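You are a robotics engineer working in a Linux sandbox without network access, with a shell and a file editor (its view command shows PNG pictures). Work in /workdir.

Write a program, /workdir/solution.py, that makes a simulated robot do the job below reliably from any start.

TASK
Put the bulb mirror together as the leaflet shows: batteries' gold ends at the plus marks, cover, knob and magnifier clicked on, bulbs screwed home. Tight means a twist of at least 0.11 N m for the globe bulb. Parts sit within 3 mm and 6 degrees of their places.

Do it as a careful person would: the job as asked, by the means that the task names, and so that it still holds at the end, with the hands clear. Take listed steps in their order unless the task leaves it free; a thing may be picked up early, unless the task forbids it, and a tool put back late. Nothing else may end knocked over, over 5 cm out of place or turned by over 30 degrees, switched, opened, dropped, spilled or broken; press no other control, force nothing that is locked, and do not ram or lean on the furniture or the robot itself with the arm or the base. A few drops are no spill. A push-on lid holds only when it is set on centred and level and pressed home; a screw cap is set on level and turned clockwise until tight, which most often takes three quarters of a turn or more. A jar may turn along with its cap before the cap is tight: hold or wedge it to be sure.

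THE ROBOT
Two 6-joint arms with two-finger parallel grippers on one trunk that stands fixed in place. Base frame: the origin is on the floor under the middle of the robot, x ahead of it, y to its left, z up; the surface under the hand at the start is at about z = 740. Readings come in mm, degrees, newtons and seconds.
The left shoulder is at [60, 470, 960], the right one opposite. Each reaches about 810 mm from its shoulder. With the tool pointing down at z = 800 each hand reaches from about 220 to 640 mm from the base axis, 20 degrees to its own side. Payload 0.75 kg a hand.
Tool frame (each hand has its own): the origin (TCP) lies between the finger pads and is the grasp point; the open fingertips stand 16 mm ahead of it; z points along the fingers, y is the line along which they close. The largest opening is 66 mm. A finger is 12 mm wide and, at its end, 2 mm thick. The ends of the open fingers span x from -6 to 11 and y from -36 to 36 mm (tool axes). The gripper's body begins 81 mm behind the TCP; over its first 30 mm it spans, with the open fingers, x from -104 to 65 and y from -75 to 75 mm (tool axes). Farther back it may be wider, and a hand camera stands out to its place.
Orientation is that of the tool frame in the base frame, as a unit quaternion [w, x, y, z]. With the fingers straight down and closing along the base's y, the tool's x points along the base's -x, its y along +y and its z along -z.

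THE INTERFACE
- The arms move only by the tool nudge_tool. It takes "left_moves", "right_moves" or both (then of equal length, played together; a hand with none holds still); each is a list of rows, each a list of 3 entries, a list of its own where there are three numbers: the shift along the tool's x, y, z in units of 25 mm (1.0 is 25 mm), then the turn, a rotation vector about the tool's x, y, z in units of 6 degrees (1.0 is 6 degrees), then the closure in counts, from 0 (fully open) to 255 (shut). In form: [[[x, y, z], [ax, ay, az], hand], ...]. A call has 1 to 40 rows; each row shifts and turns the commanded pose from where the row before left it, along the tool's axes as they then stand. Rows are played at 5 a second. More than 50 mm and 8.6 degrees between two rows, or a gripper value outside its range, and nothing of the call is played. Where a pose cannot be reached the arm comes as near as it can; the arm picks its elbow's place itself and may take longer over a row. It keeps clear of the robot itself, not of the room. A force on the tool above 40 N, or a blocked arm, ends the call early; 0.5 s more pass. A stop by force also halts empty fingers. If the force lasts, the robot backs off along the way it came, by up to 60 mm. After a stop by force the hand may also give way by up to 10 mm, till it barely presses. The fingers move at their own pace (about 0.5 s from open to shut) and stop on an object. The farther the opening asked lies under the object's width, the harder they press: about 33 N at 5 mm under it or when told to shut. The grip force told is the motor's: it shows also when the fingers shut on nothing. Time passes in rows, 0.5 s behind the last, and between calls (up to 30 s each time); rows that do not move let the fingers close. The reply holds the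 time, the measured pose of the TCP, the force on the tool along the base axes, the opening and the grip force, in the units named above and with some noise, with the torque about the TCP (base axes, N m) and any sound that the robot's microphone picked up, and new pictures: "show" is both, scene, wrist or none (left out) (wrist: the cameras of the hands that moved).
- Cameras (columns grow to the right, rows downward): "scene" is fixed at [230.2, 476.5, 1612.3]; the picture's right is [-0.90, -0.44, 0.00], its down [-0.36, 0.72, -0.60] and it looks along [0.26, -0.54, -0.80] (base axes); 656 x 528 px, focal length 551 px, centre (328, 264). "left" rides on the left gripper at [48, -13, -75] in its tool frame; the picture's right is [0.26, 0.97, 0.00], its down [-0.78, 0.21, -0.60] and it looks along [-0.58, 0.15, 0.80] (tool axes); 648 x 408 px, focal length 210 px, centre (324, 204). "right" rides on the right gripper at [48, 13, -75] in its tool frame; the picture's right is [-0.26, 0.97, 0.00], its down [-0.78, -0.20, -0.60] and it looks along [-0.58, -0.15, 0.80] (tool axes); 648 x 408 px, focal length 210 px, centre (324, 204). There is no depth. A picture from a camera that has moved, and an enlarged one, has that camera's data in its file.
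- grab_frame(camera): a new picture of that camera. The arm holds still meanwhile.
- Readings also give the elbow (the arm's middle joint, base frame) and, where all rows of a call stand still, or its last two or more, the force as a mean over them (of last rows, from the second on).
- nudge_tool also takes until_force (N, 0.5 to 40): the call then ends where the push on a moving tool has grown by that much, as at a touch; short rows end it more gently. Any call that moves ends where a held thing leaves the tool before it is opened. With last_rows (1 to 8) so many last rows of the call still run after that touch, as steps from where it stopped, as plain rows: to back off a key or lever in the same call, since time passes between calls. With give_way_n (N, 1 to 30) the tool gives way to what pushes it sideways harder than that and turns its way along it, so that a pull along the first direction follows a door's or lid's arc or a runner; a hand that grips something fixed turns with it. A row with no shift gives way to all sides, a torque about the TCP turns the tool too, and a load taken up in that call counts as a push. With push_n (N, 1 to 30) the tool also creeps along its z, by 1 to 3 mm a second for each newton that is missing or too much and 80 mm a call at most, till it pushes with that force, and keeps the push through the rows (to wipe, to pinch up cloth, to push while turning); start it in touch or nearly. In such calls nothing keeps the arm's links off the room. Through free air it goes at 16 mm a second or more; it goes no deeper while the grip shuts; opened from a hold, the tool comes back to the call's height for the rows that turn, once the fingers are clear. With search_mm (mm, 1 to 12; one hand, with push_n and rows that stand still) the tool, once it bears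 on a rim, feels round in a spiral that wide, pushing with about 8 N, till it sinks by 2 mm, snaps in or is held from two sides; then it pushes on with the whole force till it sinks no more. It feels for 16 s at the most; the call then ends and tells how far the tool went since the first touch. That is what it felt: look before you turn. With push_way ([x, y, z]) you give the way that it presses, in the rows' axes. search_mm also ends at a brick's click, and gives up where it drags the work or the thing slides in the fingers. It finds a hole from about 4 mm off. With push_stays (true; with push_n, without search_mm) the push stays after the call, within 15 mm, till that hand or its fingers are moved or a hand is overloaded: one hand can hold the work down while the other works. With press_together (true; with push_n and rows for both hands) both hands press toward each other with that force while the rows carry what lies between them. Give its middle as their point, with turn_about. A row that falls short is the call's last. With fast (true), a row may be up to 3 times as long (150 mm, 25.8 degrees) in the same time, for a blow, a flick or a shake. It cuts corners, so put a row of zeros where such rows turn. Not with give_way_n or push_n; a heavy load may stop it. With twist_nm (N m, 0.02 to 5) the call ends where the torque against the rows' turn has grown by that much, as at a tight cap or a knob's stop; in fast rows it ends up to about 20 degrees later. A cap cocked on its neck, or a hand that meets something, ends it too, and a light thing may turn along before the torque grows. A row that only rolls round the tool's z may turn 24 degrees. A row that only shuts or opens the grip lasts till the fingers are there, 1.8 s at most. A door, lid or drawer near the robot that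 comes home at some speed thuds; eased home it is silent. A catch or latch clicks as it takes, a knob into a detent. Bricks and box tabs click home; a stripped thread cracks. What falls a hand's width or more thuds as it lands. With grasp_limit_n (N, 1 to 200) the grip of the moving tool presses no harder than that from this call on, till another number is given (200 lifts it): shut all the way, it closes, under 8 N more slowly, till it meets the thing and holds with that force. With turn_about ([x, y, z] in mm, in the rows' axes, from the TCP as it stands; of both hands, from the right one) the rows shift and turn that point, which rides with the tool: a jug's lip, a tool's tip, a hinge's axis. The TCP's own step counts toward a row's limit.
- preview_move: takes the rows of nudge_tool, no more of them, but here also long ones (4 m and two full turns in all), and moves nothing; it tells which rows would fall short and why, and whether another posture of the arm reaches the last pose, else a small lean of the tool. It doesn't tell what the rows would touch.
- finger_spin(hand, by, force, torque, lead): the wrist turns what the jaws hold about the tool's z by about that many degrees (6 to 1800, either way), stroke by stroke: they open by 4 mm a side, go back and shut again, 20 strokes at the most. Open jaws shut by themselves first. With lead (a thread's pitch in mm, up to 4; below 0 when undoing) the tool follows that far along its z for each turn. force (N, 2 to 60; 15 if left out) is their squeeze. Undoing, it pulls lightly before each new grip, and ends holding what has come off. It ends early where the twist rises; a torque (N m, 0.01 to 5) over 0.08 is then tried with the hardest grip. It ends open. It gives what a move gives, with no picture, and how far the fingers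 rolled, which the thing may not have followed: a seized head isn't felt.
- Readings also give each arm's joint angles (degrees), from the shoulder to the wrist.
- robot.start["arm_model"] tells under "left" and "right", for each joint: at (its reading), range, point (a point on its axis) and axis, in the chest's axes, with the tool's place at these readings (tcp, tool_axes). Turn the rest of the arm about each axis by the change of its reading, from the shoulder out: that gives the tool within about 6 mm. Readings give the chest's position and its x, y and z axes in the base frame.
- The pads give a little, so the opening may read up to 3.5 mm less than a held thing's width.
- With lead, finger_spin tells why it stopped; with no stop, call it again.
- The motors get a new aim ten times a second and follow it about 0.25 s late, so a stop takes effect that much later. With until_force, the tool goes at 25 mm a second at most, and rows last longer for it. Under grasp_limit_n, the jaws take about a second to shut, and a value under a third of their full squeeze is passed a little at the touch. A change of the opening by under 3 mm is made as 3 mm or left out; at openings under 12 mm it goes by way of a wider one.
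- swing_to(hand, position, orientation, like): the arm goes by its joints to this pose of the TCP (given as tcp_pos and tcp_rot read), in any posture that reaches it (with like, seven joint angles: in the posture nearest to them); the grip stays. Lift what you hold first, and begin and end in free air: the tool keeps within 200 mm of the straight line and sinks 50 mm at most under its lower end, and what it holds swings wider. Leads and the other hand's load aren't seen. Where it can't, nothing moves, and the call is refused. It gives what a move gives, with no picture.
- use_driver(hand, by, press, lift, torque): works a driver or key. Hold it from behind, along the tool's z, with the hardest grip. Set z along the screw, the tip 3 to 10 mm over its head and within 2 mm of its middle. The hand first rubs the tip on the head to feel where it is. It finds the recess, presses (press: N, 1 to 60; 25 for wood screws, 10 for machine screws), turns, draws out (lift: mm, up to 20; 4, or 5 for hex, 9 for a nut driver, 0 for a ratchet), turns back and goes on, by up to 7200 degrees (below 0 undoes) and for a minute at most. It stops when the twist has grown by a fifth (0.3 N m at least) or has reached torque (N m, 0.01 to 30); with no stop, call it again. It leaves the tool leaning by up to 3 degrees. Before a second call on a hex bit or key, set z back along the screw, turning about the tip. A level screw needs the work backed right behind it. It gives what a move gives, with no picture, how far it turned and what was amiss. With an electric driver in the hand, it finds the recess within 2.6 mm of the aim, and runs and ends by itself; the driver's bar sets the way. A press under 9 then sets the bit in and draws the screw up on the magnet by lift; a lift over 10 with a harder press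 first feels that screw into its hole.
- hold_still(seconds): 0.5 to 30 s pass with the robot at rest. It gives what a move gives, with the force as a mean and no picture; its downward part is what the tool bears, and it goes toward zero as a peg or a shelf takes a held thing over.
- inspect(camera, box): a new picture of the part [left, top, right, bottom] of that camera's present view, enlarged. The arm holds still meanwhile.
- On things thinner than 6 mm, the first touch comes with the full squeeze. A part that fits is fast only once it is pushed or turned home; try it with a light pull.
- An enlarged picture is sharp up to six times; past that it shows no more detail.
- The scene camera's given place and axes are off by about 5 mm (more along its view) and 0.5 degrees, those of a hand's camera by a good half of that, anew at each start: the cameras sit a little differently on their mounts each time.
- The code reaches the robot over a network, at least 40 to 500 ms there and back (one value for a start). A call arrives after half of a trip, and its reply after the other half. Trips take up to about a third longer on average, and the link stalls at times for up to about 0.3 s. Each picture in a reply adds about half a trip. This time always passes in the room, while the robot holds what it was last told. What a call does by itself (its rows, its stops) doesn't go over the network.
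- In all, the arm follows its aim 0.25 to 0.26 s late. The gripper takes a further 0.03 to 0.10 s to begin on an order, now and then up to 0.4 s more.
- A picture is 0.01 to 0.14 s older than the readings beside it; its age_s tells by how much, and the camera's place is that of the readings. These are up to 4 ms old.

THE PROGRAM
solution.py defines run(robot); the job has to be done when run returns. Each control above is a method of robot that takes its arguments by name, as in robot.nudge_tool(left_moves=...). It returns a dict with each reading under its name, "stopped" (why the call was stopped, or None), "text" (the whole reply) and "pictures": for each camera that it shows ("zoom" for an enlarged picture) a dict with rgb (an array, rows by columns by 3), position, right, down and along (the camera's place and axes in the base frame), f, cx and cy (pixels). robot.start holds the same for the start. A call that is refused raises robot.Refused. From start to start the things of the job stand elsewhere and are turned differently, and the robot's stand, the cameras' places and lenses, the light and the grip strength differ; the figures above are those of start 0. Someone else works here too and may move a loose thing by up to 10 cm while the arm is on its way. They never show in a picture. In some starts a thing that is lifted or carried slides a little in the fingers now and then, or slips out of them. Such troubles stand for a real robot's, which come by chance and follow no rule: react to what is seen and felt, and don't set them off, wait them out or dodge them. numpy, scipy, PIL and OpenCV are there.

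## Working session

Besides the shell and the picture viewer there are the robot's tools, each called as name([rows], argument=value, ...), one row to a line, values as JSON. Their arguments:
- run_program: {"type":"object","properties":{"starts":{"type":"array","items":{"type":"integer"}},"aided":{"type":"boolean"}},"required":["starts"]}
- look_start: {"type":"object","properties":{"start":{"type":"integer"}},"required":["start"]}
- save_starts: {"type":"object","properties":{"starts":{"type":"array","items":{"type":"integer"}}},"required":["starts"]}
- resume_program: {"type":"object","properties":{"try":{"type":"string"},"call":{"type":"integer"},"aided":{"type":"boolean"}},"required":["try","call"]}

Start 0 reads:
time_s: 0.0
left_tcp_pos: [313.9, 164.3, 1056.9]
left_tcp_rot: [-0.003, 0.0, 1.0, 0.004]
left_wrist_force: [-0.3, 0.1, -0.1]
left_wrist_torque: [0.01, 0.03, -0.01]
left_width: 66.1
left_finger_force: 0.0
left_joint angles: [50.2, 7.8, 0.0, 80.8, 0.0, 92.1, 50.2]
left_elbow: [124.1, 392.9, 1249.1]
right_tcp_pos: [330.5, -126.8, 1024.0]
right_tcp_rot: [-0.004, 0.0, 1.0, -0.004]
right_wrist_force: [0.3, -0.1, -0.4]
right_wrist_torque: [0.01, 0.02, 0.0]
right_width: 66.1
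right_finger_force: 0.1
right_joint angles: [51.7, 15.9, 0.0, 75.8, 0.1, 89.1, 51.6]
right_elbow: [145.9, -361.2, 1232.2]
chest position: [-0.0, -0.2, 959.9]
chest axes: [[1.0, 0.0, 0.0], [0.0, 1.0, 0.0], [0.0, 0.0, 1.0]]
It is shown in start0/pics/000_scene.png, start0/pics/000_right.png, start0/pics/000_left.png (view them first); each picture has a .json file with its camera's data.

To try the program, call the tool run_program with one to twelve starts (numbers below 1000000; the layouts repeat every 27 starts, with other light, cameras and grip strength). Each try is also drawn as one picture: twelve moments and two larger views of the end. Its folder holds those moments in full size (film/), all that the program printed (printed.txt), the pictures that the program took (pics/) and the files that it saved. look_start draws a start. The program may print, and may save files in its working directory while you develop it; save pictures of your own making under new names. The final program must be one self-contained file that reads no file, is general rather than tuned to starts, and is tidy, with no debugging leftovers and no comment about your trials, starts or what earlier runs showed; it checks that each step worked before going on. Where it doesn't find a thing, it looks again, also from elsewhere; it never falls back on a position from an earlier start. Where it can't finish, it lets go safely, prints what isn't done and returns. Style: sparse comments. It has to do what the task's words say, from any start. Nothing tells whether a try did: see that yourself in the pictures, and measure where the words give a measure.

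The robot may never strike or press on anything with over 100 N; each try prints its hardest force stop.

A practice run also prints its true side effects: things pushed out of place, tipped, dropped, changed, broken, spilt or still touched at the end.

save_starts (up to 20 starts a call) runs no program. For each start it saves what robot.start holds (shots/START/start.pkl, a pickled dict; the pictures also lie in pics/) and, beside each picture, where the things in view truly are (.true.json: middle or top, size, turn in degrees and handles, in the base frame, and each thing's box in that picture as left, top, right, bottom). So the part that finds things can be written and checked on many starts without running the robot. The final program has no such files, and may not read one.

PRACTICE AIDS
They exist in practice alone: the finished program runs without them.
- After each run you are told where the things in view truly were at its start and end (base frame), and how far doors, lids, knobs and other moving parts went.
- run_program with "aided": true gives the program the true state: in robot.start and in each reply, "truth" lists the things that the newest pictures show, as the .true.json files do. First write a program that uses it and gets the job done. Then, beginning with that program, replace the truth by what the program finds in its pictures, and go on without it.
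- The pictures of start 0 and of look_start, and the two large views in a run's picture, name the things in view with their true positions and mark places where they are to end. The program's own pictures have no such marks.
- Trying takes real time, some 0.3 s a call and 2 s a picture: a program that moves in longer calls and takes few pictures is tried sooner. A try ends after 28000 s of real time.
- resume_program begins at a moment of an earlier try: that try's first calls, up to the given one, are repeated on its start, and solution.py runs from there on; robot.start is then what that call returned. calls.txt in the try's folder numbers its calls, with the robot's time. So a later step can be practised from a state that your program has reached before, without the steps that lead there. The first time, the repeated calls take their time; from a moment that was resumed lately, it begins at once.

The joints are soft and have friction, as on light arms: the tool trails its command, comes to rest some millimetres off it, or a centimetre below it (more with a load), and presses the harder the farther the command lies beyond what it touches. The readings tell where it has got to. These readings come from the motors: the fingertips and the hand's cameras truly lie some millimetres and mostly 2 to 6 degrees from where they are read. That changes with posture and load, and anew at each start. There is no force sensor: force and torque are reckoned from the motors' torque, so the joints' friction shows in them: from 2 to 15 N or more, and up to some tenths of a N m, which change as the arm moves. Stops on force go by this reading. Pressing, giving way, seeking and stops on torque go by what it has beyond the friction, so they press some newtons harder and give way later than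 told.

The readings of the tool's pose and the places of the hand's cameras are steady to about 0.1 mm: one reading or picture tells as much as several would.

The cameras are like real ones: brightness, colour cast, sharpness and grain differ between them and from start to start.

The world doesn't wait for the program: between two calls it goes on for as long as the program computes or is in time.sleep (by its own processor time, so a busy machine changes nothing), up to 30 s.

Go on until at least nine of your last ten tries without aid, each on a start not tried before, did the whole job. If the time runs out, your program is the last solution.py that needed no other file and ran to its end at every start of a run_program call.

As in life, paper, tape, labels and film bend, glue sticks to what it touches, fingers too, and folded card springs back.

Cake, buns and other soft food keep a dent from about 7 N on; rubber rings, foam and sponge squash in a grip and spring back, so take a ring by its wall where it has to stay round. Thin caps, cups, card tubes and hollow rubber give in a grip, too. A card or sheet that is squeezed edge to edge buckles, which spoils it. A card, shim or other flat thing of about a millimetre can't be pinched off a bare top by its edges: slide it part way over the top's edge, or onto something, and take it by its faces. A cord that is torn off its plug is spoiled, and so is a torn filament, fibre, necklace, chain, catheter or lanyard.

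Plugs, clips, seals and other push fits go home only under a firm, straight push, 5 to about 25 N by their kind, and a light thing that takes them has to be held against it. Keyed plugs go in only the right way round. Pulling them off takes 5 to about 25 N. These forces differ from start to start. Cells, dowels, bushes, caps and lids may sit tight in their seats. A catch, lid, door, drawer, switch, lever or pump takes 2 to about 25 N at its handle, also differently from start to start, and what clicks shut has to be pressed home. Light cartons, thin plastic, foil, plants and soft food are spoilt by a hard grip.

```bash
cd /workdir; ls -laR . | head -50; cat start0/pics/*.json; nproc; free -g; python3 -c "import cv2, scipy, numpy; print(cv2.__version__, scipy.__version__, numpy.__version__)"; pip list 2>/dev/null
```

```text
.:
total 16
drwxr-xr-x  4 agent agent 4096 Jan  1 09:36 .
drwxr-xr-x 22 root  root  4096 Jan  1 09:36 ..
drwxr-xr-x  2 agent agent 4096 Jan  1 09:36 pics
drwxr-xr-x  3 agent agent 4096 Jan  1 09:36 start0

./pics:
total 8
drwxr-xr-x 2 agent agent 4096 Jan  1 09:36 .
drwxr-xr-x 4 agent agent 4096 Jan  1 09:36 ..

./start0:
total 12
drwxr-xr-x 3 agent agent 4096 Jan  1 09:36 .
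drwxr-xr-x 4 agent agent 4096 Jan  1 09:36 ..
drwxr-xr-x 2 agent agent 4096 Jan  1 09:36 pics

./start0/pics:
total 1076
drwxr-xr-x 2 agent agent   4096 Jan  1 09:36 .
drwxr-xr-x 3 agent agent   4096 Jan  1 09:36 ..
-rw-r--r-- 1 agent agent    194 Jan  1  1970 000_left.json
-rw-r--r-- 1 agent agent 295644 Jan  1  1970 000_left.png
-rw-r--r-- 1 agent agent    199 Jan  1  1970 000_right.json
-rw-r--r-- 1 agent agent 313354 Jan  1  1970 000_right.png
-rw-r--r-- 1 agent agent    197 Jan  1  1970 000_scene.json
-rw-r--r-- 1 agent agent 465266 Jan  1  1970 000_scene.png
{"position": [265.7, 151.4, 1131.3], "right": [-0.2567, 0.9664, 0.0101], "down": [0.7798, 0.2011, 0.5929], "along": [0.5709, 0.16, -0.8052], "f": 210.2, "cx": 324.0, "cy": 204.0, "age_s": 0.125}{"position": [282.7, -113.7, 1099.2], "right": [0.2548, 0.9669, -0.0106], "down": [0.7812, -0.1995, 0.5915], "along": [0.5699, -0.1591, -0.8062], "f": 210.2, "cx": 324.0, "cy": 204.0, "age_s": 0.116}{"position": [230.2, 476.5, 1612.3], "right": [-0.8962, -0.4436, 0.0], "down": [-0.3558, 0.7189, -0.5971], "along": [0.2649, -0.5352, -0.8021], "f": 551.3, "cx": 328.0, "cy": 264.0, "age_s": 0.124}2
               total        used        free      shared  buff/cache   available
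Mem:               3           0           3           0           0           3
Swap:              0           0           0
4.12.0 1.16.1 2.3.5
```

View /workdir/start0/pics/000_scene.png

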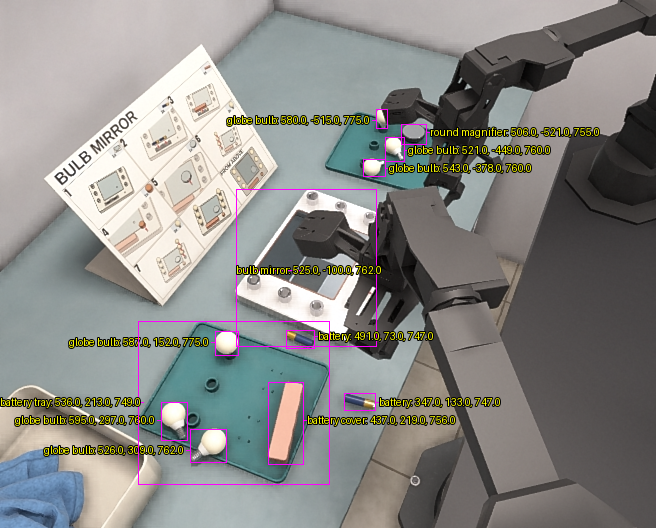

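View /workdir/start0/pics/000_right.png

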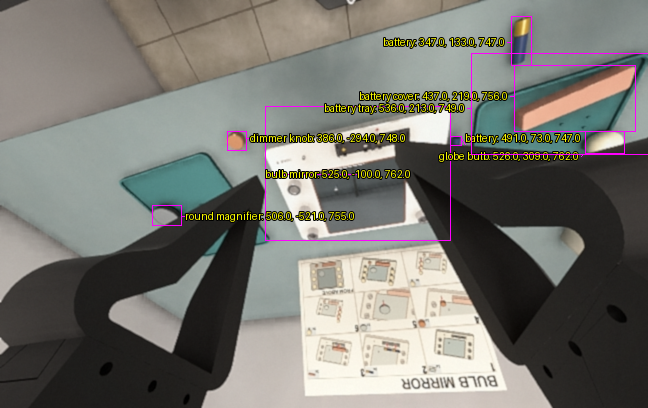

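View /workdir/start0/pics/000_left.png

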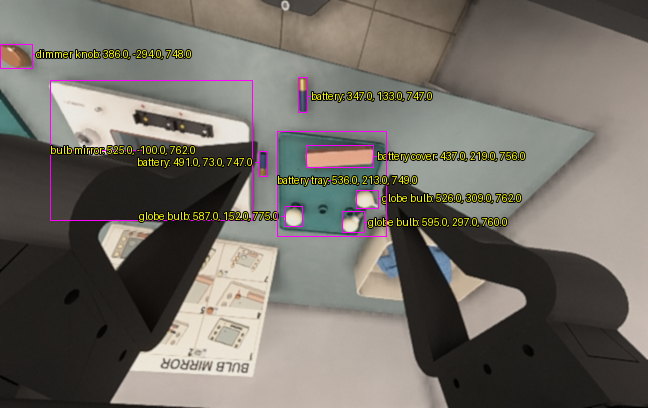

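save_starts(starts=[0,1,2,3,4,5,6,7,8,9,10,11,12,13,14,15,16,17,18,19])

```text
shots/0: start.pkl, pics/000_scene.true.json, pics/000_right.true.json, pics/000_left.true.json
shots/1: start.pkl, pics/000_scene.true.json, pics/000_right.true.json, pics/000_left.true.json
shots/2: start.pkl, pics/000_scene.true.json, pics/000_right.true.json, pics/000_left.true.json
shots/3: start.pkl, pics/000_scene.true.json, pics/000_right.true.json, pics/000_left.true.json
shots/4: start.pkl, pics/000_scene.true.json, pics/000_right.true.json, pics/000_left.true.json
shots/5: start.pkl, pics/000_scene.true.json, pics/000_right.true.json, pics/000_left.true.json
shots/6: start.pkl, pics/000_scene.true.json, pics/000_right.true.json, pics/000_left.true.json
shots/7: start.pkl, pics/000_scene.true.json, pics/000_right.true.json, pics/000_left.true.json
shots/8: start.pkl, pics/000_scene.true.json, pics/000_right.true.json, pics/000_left.true.json
shots/9: start.pkl, pics/000_scene.true.json, pics/000_right.true.json, pics/000_left.true.json
shots/10: start.pkl, pics/000_scene.true.json, pics/000_right.true.json, pics/000_left.true.json
shots/11: start.pkl, pics/000_scene.true.json, pics/000_right.true.json, pics/000_left.true.json
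shots/12: start.pkl, pics/000_scene.true.json, pics/000_right.true.json, pics/000_left.true.json
shots/13: start.pkl, pics/000_scene.true.json, pics/000_right.true.json, pics/000_left.true.json
shots/14: start.pkl, pics/000_scene.true.json, pics/000_right.true.json, pics/000_left.true.json
shots/15: start.pkl, pics/000_scene.true.json, pics/000_right.true.json, pics/000_left.true.json
shots/16: start.pkl, pics/000_scene.true.json, pics/000_right.true.json, pics/000_left.true.json
shots/17: start.pkl, pics/000_scene.true.json, pics/000_right.true.json, pics/000_left.true.json
shots/18: start.pkl, pics/000_scene.true.json, pics/000_right.true.json, pics/000_left.true.json
shots/19: start.pkl, pics/000_scene.true.json, pics/000_right.true.json, pics/000_left.true.json
```

save_starts(starts=[20,21,22,23,24,25,26])

```text
shots/20: start.pkl, pics/000_scene.true.json, pics/000_right.true.json, pics/000_left.true.json
shots/21: start.pkl, pics/000_scene.true.json, pics/000_right.true.json, pics/000_left.true.json
shots/22: start.pkl, pics/000_scene.true.json, pics/000_right.true.json, pics/000_left.true.json
shots/23: start.pkl, pics/000_scene.true.json, pics/000_right.true.json, pics/000_left.true.json
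shots/24: start.pkl, pics/000_scene.true.json, pics/000_right.true.json, pics/000_left.true.json
shots/25: start.pkl, pics/000_scene.true.json, pics/000_right.true.json, pics/000_left.true.json
shots/26: start.pkl, pics/000_scene.true.json, pics/000_right.true.json, pics/000_left.true.json
```

```bash
cd /workdir; cat shots/0/pics/000_scene.true.json; echo; cat shots/0/pics/000_right.true.json; echo; python3 -c "
import pickle
d=pickle.load(open('shots/0/start.pkl','rb'))
for k,v in d.items():
    if k=='pictures':
        for c,p in v.items(): print(c,{a:(b if a!='rgb' else b.shape) for a,b in p.items()})
    else: print(k,repr(v))
"
python3 -c "
from PIL import Image
for n,rng in enumerate([range(0,9),range(9,18),range(18,27)]):
    M=Image.new('RGB',(656*3,528*3))
    for j,i in enumerate(rng):
        M.paste(Image.open(f'shots/{i}/pics/000_scene.png'),((j%3)*656,(j//3)*528))
    M.save(f'/tmp/m{n}.png')
"
```

```text
{"time_s": 0.0, "things": [{"name": "bulb mirror", "centre": [525.0, -100.0, 762.0], "size": [300.0, 236.0, 44.0], "yaw": -90.0, "tilt": 0, "foot_top_z": [740.0, 784.0], "box": [236, 189, 376, 346]}, {"name": "battery", "centre": [347.0, 133.0, 747.0], "size": [50.0, 14.0, 14.0], "yaw": -170.0, "tilt": 0, "foot_top_z": [740.0, 754.0], "box": [344, 393, 375, 410]}, {"name": "battery", "centre": [491.0, 73.0, 747.0], "size": [50.0, 14.0, 14.0], "yaw": 1.0, "tilt": 0, "foot_top_z": [740.0, 754.0], "box": [286, 330, 314, 348]}, {"name": "battery cover", "centre": [437.0, 219.0, 756.0], "size": [126.0, 29.0, 22.0], "yaw": 106.0, "tilt": 0, "foot_top_z": [745.0, 766.0], "box": [268, 382, 303, 464]}, {"name": "dimmer knob", "centre": [386.0, -294.0, 748.0], "size": [28.0, 27.0, 16.0], "yaw": -58.0, "tilt": 0, "foot_top_z": [740.0, 756.0]}, {"name": "round magnifier",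 "centre": [506.0, -521.0, 755.0], "size": [56.0, 55.0, 20.0], "yaw": 7.0, "tilt": 0, "foot_top_z": [745.0, 765.0], "box": [401, 124, 426, 144]}, {"name": "globe bulb", "centre": [526.0, 309.0, 762.0], "size": [38.0, 38.0, 61.0], "yaw": 63.0, "tilt": 81, "foot_top_z": [738.0, 785.0], "box": [190, 429, 226, 462]}, {"name": "globe bulb", "centre": [595.0, 297.0, 760.0], "size": [38.0, 38.0, 61.0], "yaw": 105.0, "tilt": 73, "foot_top_z": [729.0, 791.0], "box": [161, 402, 187, 440]}, {"name": "globe bulb", "centre": [587.0, 152.0, 775.0], "size": [38.0, 38.0, 61.0], "yaw": -85.0, "tilt": 0, "foot_top_z": [745.0, 806.0], "box": [215, 331, 238, 355]}, {"name": "globe bulb", "centre": [543.0, -378.0, 760.0], "size": [38.0, 38.0, 61.0], "yaw": -85.0, "tilt": 72, "foot_top_z": [730.0, 790.0], "box": [363, 159, 385, 176]}, {"name": "globe bulb", "centre": [521.0, -449.0, 760.0], "size": [38.0, 38.0, 61.0], "yaw": -173.0, "tilt": 73, "foot_top_z": [729.0, 791.0], "box": [385, 137, 404, 161]}, {"name": "globe bulb", "centre": [580.0, -515.0, 775.0], "size": [38.0, 38.0, 61.0], "yaw": -85.0, "tilt": 0, "foot_top_z": [745.0, 806.0], "box": [376, 109, 387, 128]}, {"name": "battery tray", "centre": [536.0, 213.0, 749.0], "size": [210.0, 260.0, 19.0], "yaw": -85.0, "tilt": 0, "foot_top_z": [740.0, 759.0], "box": [138, 321, 329, 484]}]}
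{"time_s": 0.0, "things": [{"name": "bulb mirror", "centre": [525.0, -100.0, 762.0], "size": [300.0, 236.0, 44.0], "yaw": -90.0, "tilt": 0, "foot_top_z": [740.0, 784.0], "box": [265, 106, 450, 240]}, {"name": "battery", "centre": [347.0, 133.0, 747.0], "size": [50.0, 14.0, 14.0], "yaw": -170.0, "tilt": 0, "foot_top_z": [740.0, 754.0], "box": [511, 16, 531, 65]}, {"name": "battery", "centre": [491.0, 73.0, 747.0], "size": [50.0, 14.0, 14.0], "yaw": 1.0, "tilt": 0, "foot_top_z": [740.0, 754.0], "box": [450, 136, 461, 145]}, {"name": "battery cover", "centre": [437.0, 219.0, 756.0], "size": [126.0, 29.0, 22.0], "yaw": 106.0, "tilt": 0, "foot_top_z": [745.0, 766.0], "box": [514, 65, 635, 131]}, {"name": "dimmer knob", "centre": [386.0, -294.0, 748.0], "size": [28.0, 27.0, 16.0], "yaw": -58.0, "tilt": 0, "foot_top_z": [740.0, 756.0], "box": [227, 131, 246, 150]}, {"name": "round magnifier", "centre": [506.0, -521.0, 755.0], "size": [56.0, 55.0, 20.0], "yaw": 7.0, "tilt": 0, "foot_top_z": [745.0, 765.0], "box": [152, 205, 181, 225]}, {"name": "globe bulb", "centre": [526.0, 309.0, 762.0], "size": [38.0, 38.0, 61.0], "yaw": 63.0, "tilt": 81, "foot_top_z": [738.0, 785.0], "box": [585, 131, 624, 153]}, {"name": "globe bulb", "centre": [595.0, 297.0, 760.0], "size": [38.0, 38.0, 61.0], "yaw": 105.0, "tilt": 73, "foot_top_z": [729.0, 791.0]}, {"name": "globe bulb", "centre": [587.0, 152.0, 775.0], "size": [38.0, 38.0, 61.0], "yaw": -85.0, "tilt": 0, "foot_top_z": [745.0, 806.0]}, {"name": "globe bulb", "centre": [543.0, -378.0, 760.0], "size": [38.0, 38.0, 61.0], "yaw": -85.0, "tilt": 72, "foot_top_z": [730.0, 790.0]}, {"name": "globe bulb", "centre": [521.0, -449.0, 760.0], "size": [38.0, 38.0, 61.0], "yaw": -173.0, "tilt": 73, "foot_top_z": [729.0, 791.0]}, {"name": "globe bulb",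 "centre": [580.0, -515.0, 775.0], "size": [38.0, 38.0, 61.0], "yaw": -85.0, "tilt": 0, "foot_top_z": [745.0, 806.0]}, {"name": "battery tray", "centre": [536.0, 213.0, 749.0], "size": [210.0, 260.0, 19.0], "yaw": -85.0, "tilt": 0, "foot_top_z": [740.0, 759.0], "box": [471, 53, 648, 154]}]}
stopped None
text 'time_s: 0.0\nleft_tcp_pos: [313.9, 164.3, 1056.9]\nleft_tcp_rot: [-0.003, 0.0, 1.0, 0.004]\nleft_wrist_force: [-0.3, 0.1, -0.1]\nleft_wrist_torque: [0.01, 0.03, -0.01]\nleft_width: 66.1\nleft_finger_force: 0.0\nleft_joint angles: [50.2, 7.8, 0.0, 80.8, 0.0, 92.1, 50.2]\nleft_elbow: [124.1, 392.9, 1249.1]\nright_tcp_pos: [330.5, -126.8, 1024.0]\nright_tcp_rot: [-0.004, 0.0, 1.0, -0.004]\nright_wrist_force: [0.3, -0.1, -0.4]\nright_wrist_torque: [0.01, 0.02, 0.0]\nright_width: 66.1\nright_finger_force: 0.1\nright_joint angles: [51.7, 15.9, 0.0, 75.8, 0.1, 89.1, 51.6]\nright_elbow: [145.9, -361.2, 1232.2]\nchest position: [-0.0, -0.2, 959.9]\nchest axes: [[1.0, 0.0, 0.0], [0.0, 1.0, 0.0], [0.0, 0.0, 1.0]]'
time_s 0.0
left_tcp_pos [313.9, 164.3, 1056.9]
left_tcp_rot [-0.003, 0.0, 1.0, 0.004]
left_wrist_force [-0.3, 0.1, -0.1]
left_wrist_torque [0.01, 0.03, -0.01]
left_width 66.1
left_finger_force 0.0
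left_joint angles [50.2, 7.8, 0.0, 80.8, 0.0, 92.1, 50.2]
left_elbow [124.1, 392.9, 1249.1]
right_tcp_pos [330.5, -126.8, 1024.0]
right_tcp_rot [-0.004, 0.0, 1.0, -0.004]
right_wrist_force [0.3, -0.1, -0.4]
right_wrist_torque [0.01, 0.02, 0.0]
right_width 66.1
right_finger_force 0.1
right_joint angles [51.7, 15.9, 0.0, 75.8, 0.1, 89.1, 51.6]
right_elbow [145.9, -361.2, 1232.2]
chest position [-0.0, -0.2, 959.9]
chest axes [[1.0, 0.0, 0.0], [0.0, 1.0, 0.0], [0.0, 0.0, 1.0]]
scene {'position': array([ 230.2,  476.5, 1612.3]), 'right': array([-0.8962, -0.4436,  0.    ]), 'down': array([-0.3558,  0.7189, -0.5971]), 'along': array([ 0.2649, -0.5352, -0.8021]), 'f': 551.3, 'cx': 328.0, 'cy': 264.0, 'age_s': 0.124, 'rgb': (528, 656, 3)}
right {'position': array([ 282.7, -113.7, 1099.2]), 'right': array([ 0.2548,  0.9669, -0.0106]), 'down': array([ 0.7812, -0.1995,  0.5915]), 'along': array([ 0.5699, -0.1591, -0.8062]), 'f': 210.2, 'cx': 324.0, 'cy': 204.0, 'age_s': 0.116, 'rgb': (408, 648, 3)}
left {'position': array([ 265.7,  151.4, 1131.3]), 'right': array([-0.2567,  0.9664,  0.0101]), 'down': array([0.7798, 0.2011, 0.5929]), 'along': array([ 0.5709,  0.16  , -0.8052]), 'f': 210.2, 'cx': 324.0, 'cy': 204.0, 'age_s': 0.125, 'rgb': (408, 648, 3)}
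arm_model {'left': {'at': [50.25, 7.82, 0.0, 80.75, 0.03, 92.06, 50.2], 'range': [[-175.0, 175.0], [-104.0, 70.0], [0.0, 0.0], [2.0, 178.0], [-175.0, 175.0], [-105.0, 126.0], [-175.0, 175.0]], 'point': [[60.0, 470.0, -48.0], [60.0, 470.0, 0.0], [60.0, 470.0, 0.0], [123.8, 393.2, 289.1], [251.7, 239.5, 294.1], [315.6, 162.7, 296.6], [314.8, 163.5, 191.8]], 'axis': [[0.0, 0.0, -1.0], [0.7688, 0.6395, 0.0], [0.0, 0.0, 0.0], [0.7688, 0.6395, 0.0], [-0.6393, 0.7686, -0.0248], [0.7688, 0.6395, -0.0004], [0.0075, -0.0083, 0.9999]], 'slides': [False, False, False, False, False, False, False], 'tcp': [314.2, 164.3, 96.8], 'tool_axes': [[-1.0, 0.0, 0.0067], [0.0001, 1.0, 0.0083], [-0.0067, 0.0083, -0.9999]]}, 'right': {'at': [51.72, 15.89, 0.0, 75.76, 0.1, 89.08, 51.63], 'range': [[-175.0, 175.0], [-104.0, 70.0], [0.0, 0.0], [2.0, 178.0], [-175.0, 175.0], [-105.0, 126.0], [-175.0, 175.0]], 'point': [[60.0, -470.0, -48.1], [60.0, -470.0, 0.0], [60.0, -470.0, 0.0], [146.4, -360.6, 272.2], [270.2, -203.6, 266.5], [332.2, -125.2, 263.6], [331.2, -126.1, 158.9]], 'axis': [[0.0, 0.0, 1.0], [-0.785, 0.6196, 0.0], [0.0, 0.0, 0.0], [-0.785, 0.6196, 0.0], [0.6193, 0.7846, -0.0287], [-0.7849, 0.6196, 0.0017], [-0.0091, -0.0088, -0.9999]], 'slides': [False, False, False, False, False, False, False], 'tcp': [330.4, -126.9, 63.9], 'tool_axes': [[-1.0, -0.0006, 0.0083], [-0.0007, 1.0, -0.0088], [-0.0083, -0.0088, -0.9999]]}}
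```

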